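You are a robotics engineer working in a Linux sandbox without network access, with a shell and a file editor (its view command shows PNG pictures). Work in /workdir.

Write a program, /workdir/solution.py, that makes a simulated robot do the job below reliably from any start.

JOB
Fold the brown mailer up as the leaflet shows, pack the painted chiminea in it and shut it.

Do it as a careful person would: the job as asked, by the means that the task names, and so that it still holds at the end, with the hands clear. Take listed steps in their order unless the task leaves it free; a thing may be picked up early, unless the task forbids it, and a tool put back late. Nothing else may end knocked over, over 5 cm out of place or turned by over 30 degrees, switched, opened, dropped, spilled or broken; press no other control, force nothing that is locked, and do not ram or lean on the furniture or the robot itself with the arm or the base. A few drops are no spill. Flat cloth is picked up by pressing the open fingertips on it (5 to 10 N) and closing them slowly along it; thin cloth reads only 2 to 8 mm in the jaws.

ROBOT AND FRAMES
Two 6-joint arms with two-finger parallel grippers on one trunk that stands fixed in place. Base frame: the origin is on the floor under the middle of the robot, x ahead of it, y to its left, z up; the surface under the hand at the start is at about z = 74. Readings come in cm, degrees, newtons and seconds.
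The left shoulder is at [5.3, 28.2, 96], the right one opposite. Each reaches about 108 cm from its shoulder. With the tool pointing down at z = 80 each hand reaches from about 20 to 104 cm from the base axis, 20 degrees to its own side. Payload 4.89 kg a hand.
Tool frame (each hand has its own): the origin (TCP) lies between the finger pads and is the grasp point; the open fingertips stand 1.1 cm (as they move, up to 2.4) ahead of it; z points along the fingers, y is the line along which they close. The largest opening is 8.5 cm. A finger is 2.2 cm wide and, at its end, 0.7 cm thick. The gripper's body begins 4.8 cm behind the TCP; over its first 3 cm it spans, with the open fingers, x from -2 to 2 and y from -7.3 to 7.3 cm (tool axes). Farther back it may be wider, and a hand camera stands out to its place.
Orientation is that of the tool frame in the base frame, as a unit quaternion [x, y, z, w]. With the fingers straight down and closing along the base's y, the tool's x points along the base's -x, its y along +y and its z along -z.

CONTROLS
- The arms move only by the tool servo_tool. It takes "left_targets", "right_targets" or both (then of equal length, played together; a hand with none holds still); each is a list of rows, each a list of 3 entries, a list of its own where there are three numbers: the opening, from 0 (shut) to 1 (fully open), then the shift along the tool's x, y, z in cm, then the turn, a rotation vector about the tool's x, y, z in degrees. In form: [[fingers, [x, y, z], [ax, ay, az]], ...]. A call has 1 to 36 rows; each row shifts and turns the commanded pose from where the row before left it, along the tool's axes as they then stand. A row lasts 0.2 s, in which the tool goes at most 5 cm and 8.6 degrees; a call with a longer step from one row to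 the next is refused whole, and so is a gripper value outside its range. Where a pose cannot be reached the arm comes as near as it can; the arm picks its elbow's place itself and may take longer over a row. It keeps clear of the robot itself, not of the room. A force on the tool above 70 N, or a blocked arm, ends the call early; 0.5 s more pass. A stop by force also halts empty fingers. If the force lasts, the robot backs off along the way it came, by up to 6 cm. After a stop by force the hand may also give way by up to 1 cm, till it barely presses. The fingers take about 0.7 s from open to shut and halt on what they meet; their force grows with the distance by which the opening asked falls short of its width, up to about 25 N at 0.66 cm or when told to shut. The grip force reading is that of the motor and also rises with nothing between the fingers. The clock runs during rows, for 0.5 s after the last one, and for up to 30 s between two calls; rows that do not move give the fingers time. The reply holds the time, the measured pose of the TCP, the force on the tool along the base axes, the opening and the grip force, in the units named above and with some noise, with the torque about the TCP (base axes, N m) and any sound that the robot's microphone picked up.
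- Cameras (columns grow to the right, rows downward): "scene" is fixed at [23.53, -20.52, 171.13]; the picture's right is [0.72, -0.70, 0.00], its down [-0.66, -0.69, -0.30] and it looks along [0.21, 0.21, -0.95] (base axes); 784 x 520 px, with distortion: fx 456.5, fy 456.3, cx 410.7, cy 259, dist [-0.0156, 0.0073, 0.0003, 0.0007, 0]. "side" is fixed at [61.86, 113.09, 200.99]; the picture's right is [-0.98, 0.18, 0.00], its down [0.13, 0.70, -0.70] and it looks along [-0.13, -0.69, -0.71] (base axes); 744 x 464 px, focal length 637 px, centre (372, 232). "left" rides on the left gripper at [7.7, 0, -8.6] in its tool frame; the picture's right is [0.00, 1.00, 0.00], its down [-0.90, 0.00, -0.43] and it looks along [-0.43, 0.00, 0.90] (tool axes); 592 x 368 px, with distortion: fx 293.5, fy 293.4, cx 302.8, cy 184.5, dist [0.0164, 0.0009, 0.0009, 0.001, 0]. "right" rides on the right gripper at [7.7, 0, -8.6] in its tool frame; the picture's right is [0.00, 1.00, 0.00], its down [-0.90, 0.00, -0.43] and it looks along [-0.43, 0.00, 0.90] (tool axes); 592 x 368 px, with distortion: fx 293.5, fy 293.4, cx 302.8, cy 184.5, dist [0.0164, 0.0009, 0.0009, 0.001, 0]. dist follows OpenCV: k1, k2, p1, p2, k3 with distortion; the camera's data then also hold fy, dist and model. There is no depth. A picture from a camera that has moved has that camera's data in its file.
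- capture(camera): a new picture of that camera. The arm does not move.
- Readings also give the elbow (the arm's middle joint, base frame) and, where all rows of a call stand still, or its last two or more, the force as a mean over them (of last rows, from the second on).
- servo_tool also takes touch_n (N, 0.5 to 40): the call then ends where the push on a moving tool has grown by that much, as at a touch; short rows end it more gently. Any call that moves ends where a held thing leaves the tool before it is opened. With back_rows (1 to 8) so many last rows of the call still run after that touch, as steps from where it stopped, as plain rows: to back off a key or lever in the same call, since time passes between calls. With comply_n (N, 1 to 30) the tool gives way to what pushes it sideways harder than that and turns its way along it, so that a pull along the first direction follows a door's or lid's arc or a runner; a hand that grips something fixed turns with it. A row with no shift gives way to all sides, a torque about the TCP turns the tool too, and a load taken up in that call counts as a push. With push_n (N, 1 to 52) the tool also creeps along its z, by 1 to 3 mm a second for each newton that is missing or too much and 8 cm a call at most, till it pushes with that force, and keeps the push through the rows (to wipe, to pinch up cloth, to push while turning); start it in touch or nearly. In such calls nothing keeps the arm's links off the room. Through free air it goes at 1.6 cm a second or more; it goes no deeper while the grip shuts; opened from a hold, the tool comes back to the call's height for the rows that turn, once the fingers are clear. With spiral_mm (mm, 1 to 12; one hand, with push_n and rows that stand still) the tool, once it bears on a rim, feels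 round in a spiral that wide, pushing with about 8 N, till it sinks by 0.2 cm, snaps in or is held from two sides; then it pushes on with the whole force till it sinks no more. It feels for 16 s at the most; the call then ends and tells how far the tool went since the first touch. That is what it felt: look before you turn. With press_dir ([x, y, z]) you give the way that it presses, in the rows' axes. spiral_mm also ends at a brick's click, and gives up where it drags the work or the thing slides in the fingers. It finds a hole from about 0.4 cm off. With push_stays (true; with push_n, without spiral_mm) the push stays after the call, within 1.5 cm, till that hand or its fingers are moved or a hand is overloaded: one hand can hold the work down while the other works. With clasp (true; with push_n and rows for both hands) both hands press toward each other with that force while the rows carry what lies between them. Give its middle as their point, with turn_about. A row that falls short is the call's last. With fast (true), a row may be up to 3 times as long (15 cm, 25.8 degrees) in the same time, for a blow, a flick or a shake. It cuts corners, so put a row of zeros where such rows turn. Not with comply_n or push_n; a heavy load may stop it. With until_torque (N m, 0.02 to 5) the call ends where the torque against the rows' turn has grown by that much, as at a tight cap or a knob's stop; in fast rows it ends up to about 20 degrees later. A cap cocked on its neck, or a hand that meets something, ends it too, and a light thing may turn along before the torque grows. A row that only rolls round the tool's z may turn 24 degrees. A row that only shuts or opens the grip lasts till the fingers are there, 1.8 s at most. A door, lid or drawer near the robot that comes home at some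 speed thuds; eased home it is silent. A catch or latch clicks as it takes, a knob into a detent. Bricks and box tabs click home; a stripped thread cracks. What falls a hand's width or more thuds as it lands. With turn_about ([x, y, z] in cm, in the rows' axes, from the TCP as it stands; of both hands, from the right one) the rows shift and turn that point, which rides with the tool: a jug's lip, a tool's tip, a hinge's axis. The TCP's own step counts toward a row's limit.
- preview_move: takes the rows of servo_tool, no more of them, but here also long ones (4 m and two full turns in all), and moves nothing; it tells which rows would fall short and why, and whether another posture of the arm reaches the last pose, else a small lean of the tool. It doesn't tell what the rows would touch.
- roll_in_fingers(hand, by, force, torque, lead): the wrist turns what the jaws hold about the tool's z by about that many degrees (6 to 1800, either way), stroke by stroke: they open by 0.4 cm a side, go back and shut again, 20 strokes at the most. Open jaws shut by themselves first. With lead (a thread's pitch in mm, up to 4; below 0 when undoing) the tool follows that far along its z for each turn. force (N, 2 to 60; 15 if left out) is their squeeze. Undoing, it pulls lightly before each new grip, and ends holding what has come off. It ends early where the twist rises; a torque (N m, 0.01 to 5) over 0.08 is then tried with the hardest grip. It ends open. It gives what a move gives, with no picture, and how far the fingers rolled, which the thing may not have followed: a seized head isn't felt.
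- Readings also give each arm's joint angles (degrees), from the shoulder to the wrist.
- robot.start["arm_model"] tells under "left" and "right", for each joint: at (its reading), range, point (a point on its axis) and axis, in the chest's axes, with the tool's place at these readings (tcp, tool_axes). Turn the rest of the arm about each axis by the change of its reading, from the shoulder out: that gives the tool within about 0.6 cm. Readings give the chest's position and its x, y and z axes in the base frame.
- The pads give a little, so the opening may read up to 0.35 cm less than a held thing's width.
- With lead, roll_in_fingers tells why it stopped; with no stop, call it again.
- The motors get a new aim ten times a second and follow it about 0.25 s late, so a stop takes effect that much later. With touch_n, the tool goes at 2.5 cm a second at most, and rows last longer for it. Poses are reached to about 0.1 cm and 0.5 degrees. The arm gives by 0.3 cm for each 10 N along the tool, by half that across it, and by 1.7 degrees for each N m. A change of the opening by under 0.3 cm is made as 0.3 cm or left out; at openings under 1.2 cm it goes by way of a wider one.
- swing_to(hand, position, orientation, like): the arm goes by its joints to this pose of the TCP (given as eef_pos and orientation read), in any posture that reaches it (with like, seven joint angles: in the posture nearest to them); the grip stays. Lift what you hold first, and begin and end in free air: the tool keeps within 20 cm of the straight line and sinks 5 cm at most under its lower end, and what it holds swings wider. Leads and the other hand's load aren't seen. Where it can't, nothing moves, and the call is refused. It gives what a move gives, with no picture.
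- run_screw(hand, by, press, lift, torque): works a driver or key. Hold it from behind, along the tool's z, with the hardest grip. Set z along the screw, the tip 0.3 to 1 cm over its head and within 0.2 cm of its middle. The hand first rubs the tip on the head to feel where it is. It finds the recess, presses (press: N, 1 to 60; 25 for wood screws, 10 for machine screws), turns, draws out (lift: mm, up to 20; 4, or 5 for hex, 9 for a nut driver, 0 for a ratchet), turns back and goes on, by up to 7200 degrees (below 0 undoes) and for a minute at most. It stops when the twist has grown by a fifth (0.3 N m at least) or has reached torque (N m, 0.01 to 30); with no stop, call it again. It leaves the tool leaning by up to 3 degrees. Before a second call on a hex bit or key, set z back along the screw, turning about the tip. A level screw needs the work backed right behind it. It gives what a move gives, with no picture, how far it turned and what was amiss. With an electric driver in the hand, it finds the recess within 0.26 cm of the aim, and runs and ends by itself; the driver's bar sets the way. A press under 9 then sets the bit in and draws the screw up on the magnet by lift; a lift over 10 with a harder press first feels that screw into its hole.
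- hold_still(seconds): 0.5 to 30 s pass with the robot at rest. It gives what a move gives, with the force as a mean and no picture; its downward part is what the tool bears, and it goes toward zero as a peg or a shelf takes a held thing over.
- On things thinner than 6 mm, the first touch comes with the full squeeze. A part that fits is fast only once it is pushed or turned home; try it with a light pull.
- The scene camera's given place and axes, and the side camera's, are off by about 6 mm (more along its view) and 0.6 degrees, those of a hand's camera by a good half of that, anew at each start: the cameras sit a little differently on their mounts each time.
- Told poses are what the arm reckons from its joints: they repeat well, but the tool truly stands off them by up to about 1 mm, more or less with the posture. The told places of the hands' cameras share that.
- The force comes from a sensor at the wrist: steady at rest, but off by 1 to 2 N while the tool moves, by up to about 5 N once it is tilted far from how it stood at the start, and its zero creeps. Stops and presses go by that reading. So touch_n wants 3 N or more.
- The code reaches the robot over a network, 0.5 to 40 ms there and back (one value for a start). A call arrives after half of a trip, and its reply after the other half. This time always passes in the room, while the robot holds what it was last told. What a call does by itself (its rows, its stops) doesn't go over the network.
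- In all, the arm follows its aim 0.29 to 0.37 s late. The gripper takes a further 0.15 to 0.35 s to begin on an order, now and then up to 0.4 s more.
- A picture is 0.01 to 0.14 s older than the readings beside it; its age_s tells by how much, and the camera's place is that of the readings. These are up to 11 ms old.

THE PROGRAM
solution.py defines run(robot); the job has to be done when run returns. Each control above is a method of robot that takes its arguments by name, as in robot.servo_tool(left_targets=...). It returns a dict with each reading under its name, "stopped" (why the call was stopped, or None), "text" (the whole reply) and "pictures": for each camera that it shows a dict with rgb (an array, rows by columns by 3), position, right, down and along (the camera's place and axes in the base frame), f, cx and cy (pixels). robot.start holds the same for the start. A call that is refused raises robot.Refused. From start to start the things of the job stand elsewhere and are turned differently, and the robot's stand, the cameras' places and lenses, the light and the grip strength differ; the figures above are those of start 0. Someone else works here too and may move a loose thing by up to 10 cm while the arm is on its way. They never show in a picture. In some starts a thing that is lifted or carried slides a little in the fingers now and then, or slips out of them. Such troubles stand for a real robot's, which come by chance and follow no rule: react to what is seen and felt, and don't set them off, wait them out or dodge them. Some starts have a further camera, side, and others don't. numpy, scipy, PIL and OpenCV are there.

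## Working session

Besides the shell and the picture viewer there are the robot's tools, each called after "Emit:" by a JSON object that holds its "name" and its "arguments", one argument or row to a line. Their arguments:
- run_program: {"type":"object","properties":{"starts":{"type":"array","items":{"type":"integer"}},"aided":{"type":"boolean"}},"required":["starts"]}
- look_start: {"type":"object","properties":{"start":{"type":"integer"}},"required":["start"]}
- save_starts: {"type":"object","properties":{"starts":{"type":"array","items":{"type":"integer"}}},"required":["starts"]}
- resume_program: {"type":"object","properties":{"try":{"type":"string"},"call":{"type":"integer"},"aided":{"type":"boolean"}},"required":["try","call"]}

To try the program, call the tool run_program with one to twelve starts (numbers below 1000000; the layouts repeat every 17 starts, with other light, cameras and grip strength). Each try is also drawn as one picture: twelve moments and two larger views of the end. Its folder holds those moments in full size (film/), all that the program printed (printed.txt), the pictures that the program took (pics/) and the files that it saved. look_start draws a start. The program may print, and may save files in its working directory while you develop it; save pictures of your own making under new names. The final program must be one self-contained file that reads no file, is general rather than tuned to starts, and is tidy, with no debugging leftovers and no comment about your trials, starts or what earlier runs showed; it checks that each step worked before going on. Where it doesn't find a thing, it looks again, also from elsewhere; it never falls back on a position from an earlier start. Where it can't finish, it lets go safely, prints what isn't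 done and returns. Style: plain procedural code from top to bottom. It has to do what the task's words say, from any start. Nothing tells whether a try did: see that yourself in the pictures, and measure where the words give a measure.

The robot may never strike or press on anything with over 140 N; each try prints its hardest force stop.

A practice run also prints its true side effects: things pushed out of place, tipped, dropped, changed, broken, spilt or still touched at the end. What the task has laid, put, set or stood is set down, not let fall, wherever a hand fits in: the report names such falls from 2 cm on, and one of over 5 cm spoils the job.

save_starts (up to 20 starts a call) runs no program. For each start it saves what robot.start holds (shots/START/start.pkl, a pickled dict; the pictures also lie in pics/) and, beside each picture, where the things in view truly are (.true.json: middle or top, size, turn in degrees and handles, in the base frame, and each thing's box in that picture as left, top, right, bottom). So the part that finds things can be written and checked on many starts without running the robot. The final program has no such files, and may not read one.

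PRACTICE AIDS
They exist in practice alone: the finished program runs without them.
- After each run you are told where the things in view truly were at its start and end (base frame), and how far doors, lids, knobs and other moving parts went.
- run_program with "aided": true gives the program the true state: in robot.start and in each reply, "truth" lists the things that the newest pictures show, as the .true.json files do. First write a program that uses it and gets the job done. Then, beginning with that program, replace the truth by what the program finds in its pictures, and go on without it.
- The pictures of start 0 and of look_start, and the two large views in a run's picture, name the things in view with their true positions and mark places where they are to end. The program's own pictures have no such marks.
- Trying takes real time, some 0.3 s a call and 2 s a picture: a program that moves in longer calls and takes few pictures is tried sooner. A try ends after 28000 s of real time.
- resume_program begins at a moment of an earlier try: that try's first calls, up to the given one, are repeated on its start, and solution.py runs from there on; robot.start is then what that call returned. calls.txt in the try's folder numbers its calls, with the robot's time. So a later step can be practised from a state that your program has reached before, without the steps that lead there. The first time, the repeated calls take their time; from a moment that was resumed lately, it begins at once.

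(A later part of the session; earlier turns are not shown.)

```bash
cd /workdir && cat -n dev/p2_see.py
```

```text
     1	
     2	
     3	# ---------------------------------------------------------------- the mailer's shape
     4	
     5	def list_panels():
     6	    """Name -> (parent, point on the crease, axis of the fold, outline), all as on the flat blank."""
     7	    def rectangle(x0, x1, y0, y1):
     8	        return [(x0, y0), (x1, y0), (x1, y1), (x0, y1)]
     9	
    10	    tuck = [(6.7, 20.19), (6.7, 22.7), (6.2, 23.85), (4.9, 24.6)]
    11	    panels = {
    12	        'floor': (None, (0, 0), (1, 0), rectangle(-LONG, LONG, -WIDE, WIDE)),
    13	        'front': ('floor', (0, -WIDE), (-1, 0), rectangle(-7.97, 7.97, -10.24, -WIDE)),
    14	        'back': ('floor', (0, WIDE), (1, 0), rectangle(-7.97, 7.97, WIDE, 10.24)),
    15	        'lid': ('back', (0, 10.24), (1, 0), rectangle(-7.2, 7.2, 10.24, 20.19)),
    16	        'tuck': ('lid', (0, 20.19), (1, 0), tuck + [(-x, y) for x, y in tuck[::-1]]),
    17	    }
    18	    ear = [(7.97, 5.5), (12.73, 5.5), (12.73, 8.35), (10.25, 9.85), (7.97, 9.95)]
    19	    wing = [(7.2, 10.4), (8.6, 11), (9.9, 12.3), (11.4, 14.7), (11.4, 18.05), (7.2, 19.5)]
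    20	    for side, name in HAND.items():
    21	        for part, parent, outline in (
    22	                ('front ear', 'front', [(x, -y) for x, y in ear]),
    23	                ('back ear', 'back', ear),
    24	                ('wing', 'lid', wing),
    25	                ('outer', 'floor', rectangle(LONG, 13.43, -5.2, 5.2)),
    26	                ('top', name + ' outer', rectangle(13.43, 14.11, -4.8, 4.8)),
    27	                ('inner', name + ' top', [(14.11, -4.8), (19.05, -4.58), (19.05, 4.58), (14.11, 4.8)])):
    28	            outline = [(side * x, y) for x, y in outline]
    29	            panels[name + ' ' + part] = (parent, (outline[0][0], 0), (0, -side), outline)
    30	    return panels
    31	
    32	
    33	PANELS = list_panels()
    34	MOUNT = ['pitch', 'pan', 'roll', 'mount right', 'mount down', 'mount along']
    35	
    36	
    37	def panel_corners(fit):
    38	    """For each panel, the corners of both its faces, in the base frame."""
    39	    frames = {None: (turn(UP * fit['yaw']), vec(fit['x'], fit['y'], TABLE + .14))}
    40	    corners = []
    41	    for name, (parent, crease, axis, outline) in PANELS.items():
    42	        axes, origin = frames[parent]
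    43	        folded = axes @ turn(vec(*axis, 0) * fit[name])
    44	        origin = origin + (axes - folded) @ vec(*crease, 0)
    45	        frames[name] = folded, origin
    46	        corners.append(origin + np.array([(x, y, z) for x, y in outline for z in (-.14, .14)]) @ folded.T)
    47	    return corners
    48	
    49	
    50	def height_of(name):
    51	    """How high the top of a panel stands over the table."""
    52	    return panel_corners(FIT)[list(PANELS).index(name)][:, 2].max() - TABLE
    53	
    54	
    55	# ---------------------------------------------------------------- pictures
    56	
    57	def read_picture(picture, hand):
    58	    """A view: the camera, and maps of warmth (red over blue, relative to the grey of the table), of contrast
    59	    and of what no gripper hides."""
    60	    lens = np.array([[picture['f'], 0, picture['cx']], [0, picture.get('fy', picture['f']), picture['cy']], [0, 0, 1]])
    61	    rgb = cv2.undistort(np.float32(picture['rgb']), lens, vec(*picture.get('dist', [0] * 5)))
    62	    rgb = cv2.GaussianBlur(rgb, (0, 0), .7) + 4
    63	    warmth, light = np.log(rgb[..., 0] / rgb[..., 2]), rgb.mean(axis=2)
    64	    grey = (abs(warmth) < .33) & (light > .6 * np.percentile(light, 90))
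    65	    warmth, light = warmth - np.percentile(warmth[grey], 40), light / np.median(light[grey])
    66	    black = np.uint8((light < .45) & (abs(cv2.blur(warmth, (5, 5))) < .36))
    67	    black = cv2.morphologyEx(black, cv2.MORPH_OPEN, np.ones((7, 7)))
    68	    seen = cv2.dilate(black, cv2.getStructuringElement(cv2.MORPH_ELLIPSE, (27, 27))) == 0
    69	    seen[:5] = seen[-5:] = seen[:, :8] = seen[:, -8:] = False
    70	    level = cv2.GaussianBlur(np.log(light), (0, 0), .8)
    71	    contrast = cv2.blur(np.hypot(cv2.Sobel(level, -1, 1, 0), cv2.Sobel(level, -1, 0, 1)) / 8, (3, 3))
    72	    axes = np.column_stack([picture['right'], picture['down'], picture['along']])
    73	    return {'hand': hand, 'lens': lens, 'position': vec(*picture['position']), 'axes': axes,
    74	            'warmth': warmth, 'contrast': contrast, 'seen': seen}
    75	
    76	
    77	def snap(hand):
    78	    return read_picture(call('capture', camera=hand)['pictures'][hand], hand)
    79	
    80	
    81	def photograph(target, distance, lean=0., twist=0.):
    82	    """A view of a base point through the right hand's camera, which looks straight down at a lean of 25."""
    83	    axes = tool(lean, twist, twist)
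    84	    position = target - axes @ (vec(-.43, 0, .9) * distance + CAMERA)
    85	    try:
    86	        travel('right', (position, axes, OPEN))
    87	    except RuntimeError as error:
    88	        print('Looking from short of the planned place: %s' % error)
    89	    return snap('right')
    90	
    91	
    92	def camera_of(view, fit):
    93	    """The camera's place and axes, corrected by the mounting error where that is known."""
    94	    error = vec(*[fit[name] for name in MOUNT]) * (view['hand'] == 'right')
    95	    return view['position'] + view['axes'] @ error[3:], view['axes'] @ turn(error[:3])
    96	
    97	
    98	def project(view, points, fit):
    99	    eye, axes = camera_of(view, fit)
   100	    rays = (points - eye) @ axes @ view['lens'].T
   101	    return rays[..., :2] / np.maximum(rays[..., 2:], .5)
   102	
   103	
   104	def sample(image, pixels):
   105	    return cv2.remap(np.float32(image), np.float32(pixels), None, cv2.INTER_LINEAR)
   106	
   107	
   108	def grid(middle, half, cell, z=TABLE):
   109	    """Base points of a square, level grid; rows run along y and columns along x."""
   110	    steps = np.arange(-half, half + cell / 2, cell)
   111	    x, y = np.meshgrid(middle[0] + steps, middle[1] + steps)
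   112	    return np.dstack([x, y, np.full_like(x, z)])
   113	
   114	
   115	def from_above(views, points, channel):
   116	    """A channel at grid points, from the first view that shows each, and which of them any view shows."""
   117	    values, known = np.zeros(points.shape[:2], np.float32), np.zeros(points.shape[:2], bool)
   118	    for view in views:
   119	        pixels = project(view, points, FIT)
   120	        fresh = (sample(view['seen'], pixels) > .99) & ~known
   121	        values[fresh] = sample(view[channel], pixels)[fresh]
   122	        known |= fresh
   123	    return values, known
   124	
   125	
   126	def fill(shape, point_sets):
   127	    """A mask of the convex hulls of sets of pixels."""
   128	    mask = np.zeros(shape, np.uint8)
   129	    for points in point_sets:
   130	        cv2.fillPoly(mask, [cv2.convexHull(np.int32(np.round(points * 8)))], 1, shift=3)
   131	    return mask
   132	
   133	
   134	def outlines(view, fit):
   135	    return [project(view, corners, fit) for corners in panel_corners(fit)]
   136	
   137	
   138	def fit_score(views, fit, names):
   139	    """How well the silhouette covers what is card-coloured and nothing else, in pixels, with a bonus
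   140	    for the named panels where their outlines run along edges in the pictures."""
   141	    corners, score = dict(zip(PANELS, panel_corners(fit))), 0
   142	    for view in views:
   143	        inside = (fill(view['seen'].shape, [project(view, each, fit) for each in corners.values()]) > 0) & view['seen']
   144	        score += np.clip((view['warmth'][inside] - .28) * 7, -1, 1).sum()
   145	        for name in names:
   146	            rim = (corners[name][::2] + corners[name][1::2]) / 2
   147	            points = np.vstack([np.linspace(a, b, int(4 * np.linalg.norm(a - b)) + 2) for a, b in zip(rim, rim[1:])])
   148	            pixels = project(view, points[None], fit)
   149	            score += 2000 * np.mean(np.minimum(sample(view['contrast'], pixels), .1) * sample(view['seen'], pixels))
   150	    return score
   151	
   152	
   153	# ---------------------------------------------------------------- finding the mailer
   154	
   155	def search(views, places, reach):
   156	    """Puts the mailer where its silhouette best matches card on bare ground, within reach of one of
   157	    the places (x, y, yaw)."""
   158	    cell, half = .5, 30
   159	    points = grid((WORK_X, WORK_Y), 60, cell)
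   160	    warmth, known = from_above(views, points, 'warmth')
   161	    card = np.float32(np.clip((warmth - .28) * 7, -1, 1) * known)
   162	    eye, found = views[0]['position'], []
   163	    for x, y, yaw in places:
   164	        faces = panel_corners({**FIT, 'x': x, 'y': y, 'yaw': yaw})
   165	        cast = [eye + (face - eye) * (eye[2] - TABLE) / (eye[2] - face[:, 2:]) for face in faces]
   166	        shape = fill((int(2 * half / cell) + 1,) * 2, [(face[:, :2] - (x, y) + half) / cell for face in cast])
   167	        rim = cv2.dilate(shape, np.ones((13, 13))) - shape
   168	        scores = cv2.matchTemplate(card, np.float32(shape / shape.sum() - rim / rim.sum()), cv2.TM_CCORR)
   169	        middles = points[:len(scores), :len(scores), :2] + half
   170	        scores[abs(middles - (x, y)).max(axis=2) > reach] = -9
   171	        found.append((scores.max(), *middles.reshape(-1, 2)[scores.argmax()], yaw))
   172	    _, FIT['x'], FIT['y'], FIT['yaw'] = max(found)
   173	
   174	
   175	def match_edges(view, reach):
   176	    """Looks for the card's edge across the silhouette. Returns a matrix that turns the projected corners into
   177	    offsets across it, the offsets at which the edge was found, and the number of places looked at."""
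   178	    polygons = outlines(view, FIT)
   179	    corners, covered = np.vstack(polygons), fill(view['seen'].shape, polygons)
   180	    mixes, normals, first = [], [], 0
   181	    for polygon in polygons:
   182	        hull = cv2.convexHull(np.float32(polygon), returnPoints=False)[:, 0]
   183	        for i, j in zip(hull, np.roll(hull, -1)):
   184	            edge = polygon[j] - polygon[i]
   185	            length = np.linalg.norm(edge)
   186	            for along in np.arange(4, min(length - 3, 800), 4):
   187	                mix = np.zeros(len(corners))
   188	                mix[[first + i, first + j]] = 1 - along / length, along / length
   189	                mixes.append(mix)
   190	                normals.append(vec(edge[1], -edge[0]) / length)
   191	        first += len(polygon)
   192	    mixes, normals = np.array(mixes), np.array(normals)
   193	    offsets = np.arange(-reach - 3, reach + 4)
   194	    lines = (mixes @ corners)[:, None] + normals[:, None] * offsets[:, None]
   195	    usable = (sample(covered, lines[:, offsets >= 2]).max(axis=1) < .1) & (sample(view['seen'], lines).min(axis=1) > .9)
   196	    profile = np.clip(sample(view['warmth'], lines), -.05, .6)
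   197	    drop = cv2.filter2D(profile, -1, np.float32([[1, 2, 2, 0, -2, -2, -1]]) / 5)
   198	    peak, rows = 3 + np.argmax(drop[:, 3:-3], axis=1), np.arange(len(drop))
   199	    before, best, after = drop[rows, peak - 1], drop[rows, peak], drop[rows, peak + 1]
   200	    found = usable & (best > .14) & (best > before) & (best >= after)
   201	    offset = offsets[peak] + (after - before) / np.maximum(2 * (2 * best - before - after), 1e-6)
   202	    across = (mixes[:, :, None] * normals[:, None]).reshape(len(mixes), -1)[found]
   203	    return across, across @ corners.ravel() + offset[found], usable.sum()
   204	
   205	
   206	def refine(views, spreads):
   207	    """Fits the place and the named entries of FIT, each held near its value by its spread, to the card's
   208	    edges. Returns the share of the silhouette along which an edge was found."""
   209	    spreads = {'x': 3, 'y': 3, 'yaw': 10, **spreads}
   210	    names, spread = list(spreads), vec(*spreads.values())
   211	    prior = vec(*[FIT[name] for name in names])
   212	    for reach in (12, 9, 6, 4, 3, 3):
   213	        slopes, misses, looked = [], [], 0
   214	        for view in views:
   215	            across, offsets, count = match_edges(view, reach)
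   216	            now = np.vstack(outlines(view, FIT)).ravel()
   217	            nudged = [np.vstack(outlines(view, {**FIT, name: FIT[name] + .01})).ravel() - now for name in names]
   218	            slopes.append(across @ np.array(nudged).T / .01 * spread)
   219	            misses.append(offsets - across @ now)
   220	            looked += count
   221	        slopes, misses = np.vstack(slopes), np.concatenate(misses)
   222	        strayed = (vec(*[FIT[name] for name in names]) - prior) / spread
   223	        change = np.zeros(len(names))
   224	        for _ in range(5):
   225	            weighted = slopes.T * .5 / (1 + ((misses - slopes @ change) / (reach / 4)) ** 2)
   226	            change = np.linalg.solve(weighted @ slopes + np.eye(len(names)), weighted @ misses - strayed)
   227	        for name, value in zip(names, change * spread):
   228	            FIT[name] += value
   229	    return np.sum(abs(misses - slopes @ change) < 1.5) / max(looked, 60)
   230	
   231	
   232	def try_folds(views, names):
   233	    """Turns each named fold to where it fits the pictures best, if that is clearly better than where it stands."""
   234	    for name in names * min(len(names), 2):
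   235	        angles = np.append(FIT[name], np.arange(-50, 121, 5))
   236	        scores = vec(*[fit_score(views, {**FIT, name: angle}, [name]) for angle in angles])
   237	        FIT[name] = angles[np.argmax(scores - 20 * (angles != FIT[name]) - abs(angles - FIT[name]) / 2)]
   238	
   239	
   240	def views_of_mailer(distance=43):
   241	    """Two views of the mailer, from its left and from its right."""
   242	    go_aside('left')
   243	    middle = in_base((0, -1, 0))
   244	    return [photograph(middle, distance, 0, twist) for twist in (-80, 80)]
   245	
   246	
   247	def inspect(outcomes):
   248	    """Brings FIT up to date from new pictures, given the folds that the last step may have left."""
   249	    guesses = [{**FIT, **outcome} for outcome in [*outcomes, {}]]
   250	    names = [name for name in PANELS if any(name in outcome for outcome in outcomes) and name not in S['locked']]
   251	    loose = {name: 1 if name in S['locked'] else 6 for name in PANELS if guesses[0][name]}
   252	    for distance in (43, 50, 56):
   253	        place = {name: FIT[name] for name in ('x', 'y', 'yaw')}
   254	        around = [vec(*place.values()) + (x, y, yaw) for x in (-9, 0, 9) for y in (-9, 0, 9) for yaw in range(-42, 43, 7)]
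   255	        views = views_of_mailer(distance)
   256	        if guesses[0]['lid'] > 60:
   257	            views.append(photograph(in_base((0, 0, 4)), 36, -40, 80))
   258	        results = []
   259	        for searched in (None, views[1], views[0]):
   260	            for guess in guesses:
   261	                FIT.update(guess, **place)
   262	                if searched:
   263	                    search([searched], around, 6.5)
   264	                refine(views, {})
   265	                try_folds(views, names)
   266	                share = refine(views, loose)
   267	                results.append((share * fit_score(views, FIT, names), share, dict(FIT)))
   268	            _, share, fit = max(results, key=lambda result: result[0])
   269	            if share > .8:
   270	                break
   271	        FIT.update(fit if share > .55 else {**guesses[-1], **place})
   272	        if share > .55 and np.hypot(FIT['x'] - place['x'], FIT['y'] - place['y']) < 5:
   273	            return
   274	    raise RuntimeError('the mailer is not seen clearly')
   275	
   276	
   277	def confirm_place(hand):
   278	    """A last look, through the hand that has come close, at whether the mailer still lies where it was seen.
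   279	    A doubt is settled by the inspection that follows it, so the next approach is not questioned."""
   280	    if S.pop('doubted', False):
   281	        return
   282	    before, corners = dict(FIT), panel_corners(FIT)[0]
   283	    share = refine([snap(hand)], {})
   284	    shift = np.linalg.norm(panel_corners(FIT)[0] - corners, axis=1).max()
   285	    FIT.update(before)
   286	    if share < .4 or shift > 1.2:
   287	        S['doubted'] = True
   288	        raise RuntimeError('the mailer no longer seems to lie where it was seen')
   289	
   290	
   291	# ---------------------------------------------------------------- the table and the chiminea
   292	
   293	def views_of_table(shift=0.):
   294	    spots = ((WORK_X + 4, WORK_Y, 15), (WORK_X + 22, WORK_Y, 0), (WORK_X + 6, WORK_Y - 32, 15))
   295	    return [photograph(vec(x - shift, y + shift, TABLE), 52, lean) for x, y, lean in spots]
   296	
   297	
   298	def survey():
   299	    """Finds the flat blank, learns the right camera's mounting error from it, and maps the table."""
   300	    for shift in (0, 6, -4):
   301	        FIT.update(dict.fromkeys(MOUNT, 0.))
   302	        go_aside('left')
   303	        views = views_of_table(shift)
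   304	        search(views, [(WORK_X, WORK_Y, yaw) for yaw in range(-180, 180, 5)], 40)
   305	        if refine(views, {}) > .4 and refine(views + views_of_mailer(38), dict.fromkeys(MOUNT, .35)) > .7:
   306	            map_table(views)
   307	            return views
   308	    raise RuntimeError('the flat mailer is not found')
   309	
   310	
   311	def map_table(views):
   312	    """Notes where the table is bare, apart from the mailer and the chiminea, and how deep it is free."""
   313	    cell = .5
   314	    points = grid((WORK_X + 10, WORK_Y - 15), 45, cell)
   315	    for view in views:
   316	        view['marked'] = cv2.dilate(np.uint8((view['contrast'] > .035) | (abs(cv2.blur(view['warmth'], (5, 5))) > .2)), None)
   317	    marked, known = from_above(views, points, 'marked')
   318	    own = [face[:, :2] for face in panel_corners(FIT)]
   319	    chiminea = find_chiminea(views)
   320	    if chiminea:
   321	        own.append(vec(*[chiminea[0] + 5 * toward(angle) for angle in range(0, 360, 30)])[:, :2])
   322	    own = cv2.dilate(fill(known.shape, [(polygon - points[0, 0, :2]) / cell for polygon in own]), np.ones((9, 9))) > 0
   323	    _, labels, sizes, _ = cv2.connectedComponentsWithStats(np.uint8((marked > .5) & ~own))
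   324	    things = (labels > 0) & (sizes[labels, cv2.CC_STAT_AREA] > 40)
   325	    S['points'] = points
   326	    S['room'] = cv2.distanceTransform(np.uint8(~things & (known | own)), cv2.DIST_L2, 5) * cell
   327	    behind = things & (points[..., 0] > WORK_X) & (abs(points[..., 1] - WORK_Y) < 7)
   328	    S['back edge'] = points[behind, 0].min(initial=WORK_X + 40)
   329	
   330	
   331	def find_chiminea(views):
   332	    """The middle of the blue patch that is most like the lying chiminea and the azimuth of its neck, or None."""
   333	    found = []
   334	    for view in views:
   335	        eye, axes = camera_of(view, FIT)
   336	        blue = np.uint8(view['warmth'] < -.35)
   337	        for contour in cv2.findContours(blue, cv2.RETR_EXTERNAL, cv2.CHAIN_APPROX_NONE)[0]:
   338	            rays = np.insert(contour[:, 0], 2, 1, axis=1) @ np.linalg.inv(view['lens']).T @ axes.T
   339	            outline = eye + rays * (TABLE + 1.5 - eye[2]) / rays[:, 2:]
   340	            moments = cv2.moments(np.float32(outline[:, :2]))
   341	            if not 15 < moments['m00'] < 60:
   342	                continue
   343	            centroid = vec(moments['m10'], moments['m01'], 0) / moments['m00']
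   344	            azimuth = np.degrees(np.arctan2(2 * moments['mu11'], moments['mu20'] - moments['mu02'])) / 2
   345	            local = (outline - centroid) @ turn(UP * azimuth)
   346	            low, high = local.min(axis=0), local.max(axis=0)
   347	            middle = centroid + toward(azimuth) * (low[0] + high[0]) / 2 + UP * TABLE
   348	            unlike = np.linalg.norm((high - low)[:2] - (8.1, 5.4)) + abs(moments['m00'] - 30) / 10
   349	            found.append((unlike, middle, azimuth + 180 * (low[0] + high[0] < 0)))
   350	    unlike, middle, neck = min(found, key=lambda patch: patch[0], default=(9, None, None))
   351	    return (middle, neck) if unlike < 3.5 else None
```

```bash
cd /workdir && cat dev/harness.py dev/lg2.py dev/sumr.py dev/res.sh dev/full.sh; cat solution.py; ls runs | tail -20
```

```text
import sys, os, pickle, re, time, numpy as np
sys.path.insert(0, '/workdir/dev')
import core
from core import *
np.set_printoptions(precision=2, suppress=True, linewidth=200)
H = {'n': 0, 'truth': {}, 'fmax': 0}
NAMES = {'front': 'front wall', 'back': 'back wall', 'lid': 'lid', 'tuck': 'tuck flap'}
for h in ('left', 'right'):
    NAMES.update({h + ' front ear': h + ' front ear', h + ' back ear': h + ' back ear', h + ' wing': h + ' lid wing', h + ' outer': h + ' outer wall', h + ' top': h + ' wall top', h + ' inner': h + ' inner wall'})
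def short(n): return ''.join(w[0] for w in n.split()).title() if ' ' in n else n[0].upper()
def log(*a): open('dev.txt', 'a').write(' '.join(map(str, a)) + '\n')
def note(r):
    for t in r.get('truth', []) or []:
        old = H['truth'].get(t['name']); t = dict(t); t['n'] = H['n']; H['truth'][t['name']] = t
        if old and 'size' in t and 'centre' in t:
            d = np.linalg.norm(np.subtract(t['centre'], old['centre']))
            if d > 1: log('   moved', H['n'], t['name'], old['centre'], '->', t['centre'], t.get('yaw'), t.get('tilt'))
_call = core.call
def call(name, **k):
    H['n'] += 1
    r = _call(name, **k); note(r)
    f = sys._getframe(1); st = []
    while f and len(st) < 4: st.append('%s:%d' % (f.f_code.co_name, f.f_lineno)); f = f.f_back
    ex = [l for l in r['text'].split('\n') if l.strip() and not l.startswith(('time_s', 'left_', 'right_', 'chest', 'truth')) and 'joints allow' not in l and 'stops so far' not in l and 'as much as was asked' not in l]
    if ex and name != 'capture': log('   #%d' % H['n'], st[1:3], *ex)
    hs = [h for h in ('left', 'right') if h + '_targets' in k]
    line = '#%d t=%.0f %s %s' % (H['n'], r.get('time_s', 0), name, ' '.join(st[1:]))
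    if name != 'capture':
        for h in ('left', 'right'):
            line += ' |%s%s %s F%s w%.2f' % ('*' if h in hs else '', h[0], fingertips(h), force(h).round(1), grip_width(h))
        H['fmax'] = max(H['fmax'], *[np.linalg.norm(force(h)) for h in ('left', 'right')])
    T = H['truth']
    line += ' | ' + ' '.join('%s=%.0f' % (short(n), T['brown mailer ' + m]['now']) for n, m in NAMES.items() if 'brown mailer ' + m in T and abs(T['brown mailer ' + m]['now']) > 1.5 and T['brown mailer ' + m]['n'] == H['n'])
    m = T.get('brown mailer')
    if m and m['n'] == H['n']: line += ' box %s %s t%s' % (in_box(vec(*m['centre']))[:2].round(1), round(m['yaw'] - FIT['yaw']), m['tilt'])
    open('log.txt', 'a').write(line + ' ' + str(r.get('stopped') or '')[:50] + '\n')
    return r
core.call = call
def true_pose():
    T = H['truth']; m = T.get('brown mailer')
    if not m: return None
    P, Q = [(0, 0)], [m['centre'][:2]]
    for n in ('left outer', 'right outer', 'left inner', 'right inner', 'left top', 'right top', 'lid', 'tuck'):
        t = T.get('brown mailer ' + NAMES[n])
        if t and t['n'] >= m['n'] - 2 and abs(t['pivot'][2] - 74.14) < .12:
            P.append(PANELS[n][1]); Q.append(t['pivot'][:2])
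    P, Q = np.array(P, float), np.array(Q, float); yaw = m['yaw']
    if len(P) > 3:
        p, q = P - P.mean(0), Q - Q.mean(0); yaw = np.degrees(np.arctan2((p[:, 0] * q[:, 1] - p[:, 1] * q[:, 0]).sum(), (p * q).sum()))
    return vec(*(Q - P @ turn(UP * yaw)[:2, :2].T).mean(0), TABLE), yaw
_refine = core.refine
def refine(v, s):
    q = _refine(v, s); H.setdefault('shares', {})[FIT['x']] = q; return q
core.refine = refine
def report(tag):
    T = H['truth']; tp = true_pose()
    e = 'err %s %.1f' % (in_box(tp[0])[:2], tp[1] - FIT['yaw']) if tp else ''
    fo = ' '.join('%s=%.0f/%s' % (short(n), FIT[n], '%.0f' % T['brown mailer ' + m]['now'] if 'brown mailer ' + m in T else '?') for n, m in NAMES.items() if FIT[n] and not ('ear' in n and n.split()[0] + ' inner' in S['locked']) and (not T or 'brown mailer ' + m not in T or abs(T['brown mailer ' + m]['now'] - FIT[n]) > 2.5 or n in ('front', 'back', 'lid') or n in H.get('exp', ())))
    log(H['n'], 't=%.0f' % S['reply']['time_s'], tag, '(%.1f %.1f %.1f) sh%.2f' % (FIT['x'], FIT['y'], FIT['yaw'], H['shares'].get(FIT['x'], -1)), e, fo, 'Fmax %.0f' % H['fmax']); H['fmax'] = 0; H['shares'] = {}
def save():
    pickle.dump(({k: v for k, v in S.items() if k != 'robot'}, FIT, H), open('ck_%d.pkl' % H['n'], 'wb'))
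def load(robot, run, n):
    s, f, h = pickle.load(open('/workdir/runs/%s/ck_%d.pkl' % (run, n), 'rb'))
    S.update(s); FIT.update(f); H.update(h); S['robot'] = robot; S['reply'] = robot.start
_inspect = core.inspect
def inspect(e):
    H['exp'] = [k for o in e for k in o]; pickle.dump((dict(FIT), e, set(S['locked'])), open('pre_%d.pkl' % H['n'], 'wb'))
    try: _inspect(e)
    finally: report(sys._getframe(1).f_locals.get('what', 'inspect')); save()
core.inspect = inspect
_survey = core.survey
def survey():
    v = _survey(); report('survey'); log('   mount', vec(*[FIT[k] for k in MOUNT]), 'back edge', S['back edge'])
    cv2.imwrite('room.png', np.uint8(np.clip(S['room'] * 20, 0, 200) + 50 * is_out_of_the_way(S['points']))); return v
core.survey = survey
_see = core.see_chiminea
def see_chiminea():
    m, neck = _see(); t = H['truth'].get('painted chiminea')
    log('   chim', H['n'], m[:2], round(neck), *(('err', (vec(*t['centre']) - m)[:2], round((t['yaw'] + 90 - neck + 180) % 360 - 180), 'tilt', t['tilt']) if t else ()))
    return m, neck
core.see_chiminea = see_chiminea
_find = core.find_chiminea
def find_chiminea(v):
    r = _find(v); t = H['truth'].get('painted chiminea')
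    if sys._getframe(1).f_code.co_name == 'pick_chiminea': log('   hover', H['n'], *(((vec(*t['centre']) - r[0])[:2], round((t['yaw'] + 90 - r[1] + 180) % 360 - 180)) if r and t else (r,)))
    return r
core.find_chiminea = find_chiminea
_confirm = core.confirm_place
def confirm_place(hand):
    if H.get('soft', True):
        before, corners = dict(FIT), panel_corners(FIT)[0]; v = snap(hand); share = _refine([v], {})
        shift = np.linalg.norm(panel_corners(FIT)[0] - corners, axis=1).max(); looked = match_edges(v, 3)[2]; FIT.update(before)
        f = sys._getframe(1); pickle.dump((before, hand), open('cf_%d.pkl' % H['n'], 'wb'))
        log('   confirm', H['n'], hand, f.f_back.f_code.co_name, 'share %.2f shift %.2f looked %d' % (share, shift, looked))
    else: _confirm(hand)
core.confirm_place = confirm_place
def dprint(*a): log('>>', H['n'], *a); print(*a)
core.print = dprint
def steps(first=0, last=99):
    try:
        for what, step in STEPS[first:last]: step()
        core.free_hands()
    except RuntimeError as e:
        dprint('FAILED', e)
# lg2.py RUN a b [both]: condensed harness log
import sys,glob,re
f=glob.glob('/workdir/runs/%s*/log.txt'%sys.argv[1])[0]; a,b=int(sys.argv[2]),int(sys.argv[3]); both=len(sys.argv)>4
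last={}
for l in open(f):
    n=int(l.split()[0][1:])
    if not a<=n<=b: continue
    p=l.rstrip().split('|'); head=p[0].split()
    if head[2]=='capture': continue
    hands=[re.sub(r'\s+',' ',x).replace('[ ','[').replace(' ]',']').strip() for x in p[1:-1] if both or x.startswith('*')]
    ang=dict(re.findall(r'(\w+)=(-?\d+)',p[-1])); rest=re.sub(r'\w+=-?\d+ ?','',p[-1]).strip()
    ch=' '.join('%s=%s'%(k,v) for k,v in ang.items() if last.get(k)!=v); last.update(ang)
    print(head[0],head[1],'/'.join(x.split(':')[0][:10] for x in head[3:5]),*hands,ch,re.sub(r'\s+',' ',rest) if rest!=last.get('r') else ''); last['r']=rest
# sumr.py RUN : per start, anomalies and worst errors from dev.txt
import sys,glob,re,numpy as np
for d in sorted(glob.glob('/workdir/runs/%s*'%sys.argv[1])):
    L=open(d+'/dev.txt').read().split('\n'); E=[];sh=[];F=[];out=[];steps=[]
    for l in L:
        m=re.search(r'^(\d+) t=(\d+) (.*?) \(.*sh(\S+) err \[(.*?)\] (\S+) (.*)Fmax (\d+)',l)
        if m:
            E.append([float(x) for x in m[5].split()]+[float(m[6])]); sh.append(float(m[4])); F.append(int(m[8]))
            bad=[k+'='+a+'/'+b for k,a,b in re.findall(r'(\w+)=(-?\d+)/(-?\d+)',m[7]) if abs(int(a)-int(b))>(8 if k[0] in 'FBLT' and len(k)==1 else 15)]
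            if m[3] in steps and 'slide' not in m[3]: bad.append('REPEAT')
            steps.append(m[3])
            if bad or sh[-1]<.85 or max(map(abs,E[-1][:2]))>.3 or F[-1]>48: out.append('  %s %s sh%s err%s F%s %s'%(m[1],m[3],m[4],E[-1],m[8],' '.join(bad)))
        elif l.startswith('>>') or ('#' in l and 'left the tool' not in l and 'heard: click' not in l): out.append(l[:200])
        elif 'moved' in l and 'mailer' not in l and 'chiminea' not in l: out.append(l[:200])
        elif 'mount' in l: be=l.split()[-1]
    E=np.array(E); print(d.split('/')[-1],'edge',be,'mean err',E.mean(0).round(2),'max',abs(E).max(0),'min share',min(sh),'Fmax',max(F),'steps',len(steps)); print(*out,sep='\n') if out else 0
#!/bin/bash
# res.sh RUN N FIRST [LAST] -> solution.py that resumes from a checkpoint
cd /workdir; python dev/build.py
R=$(basename runs/$1*)
cat > solution.py <<EOT
import sys; sys.path.insert(0,'/workdir/dev')
import harness as h
def run(robot):
    h.load(robot,'$R',$2); h.steps($3,${4:-99})
EOT
#!/bin/bash
cd /workdir; python dev/build.py
cat > solution.py <<EOT
import sys; sys.path.insert(0,'/workdir/dev')
import harness as h
def run(robot):
    h.note(robot.start); h.begin(robot); h.steps(0,${1:-99})
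EOT
import sys; sys.path.insert(0,'/workdir/dev')
import harness as h
def run(robot):
    h.note(robot.start); h.begin(robot); h.steps(0,99)
069_start33
070_start33
071_start34
071_start35
071_start36
071_start37
071_start38
071_start39
072_start40
072_start41
072_start42
072_start43
072_start44
072_start45
073_start46
073_start47
073_start48
073_start49
073_start50
073_start56
```

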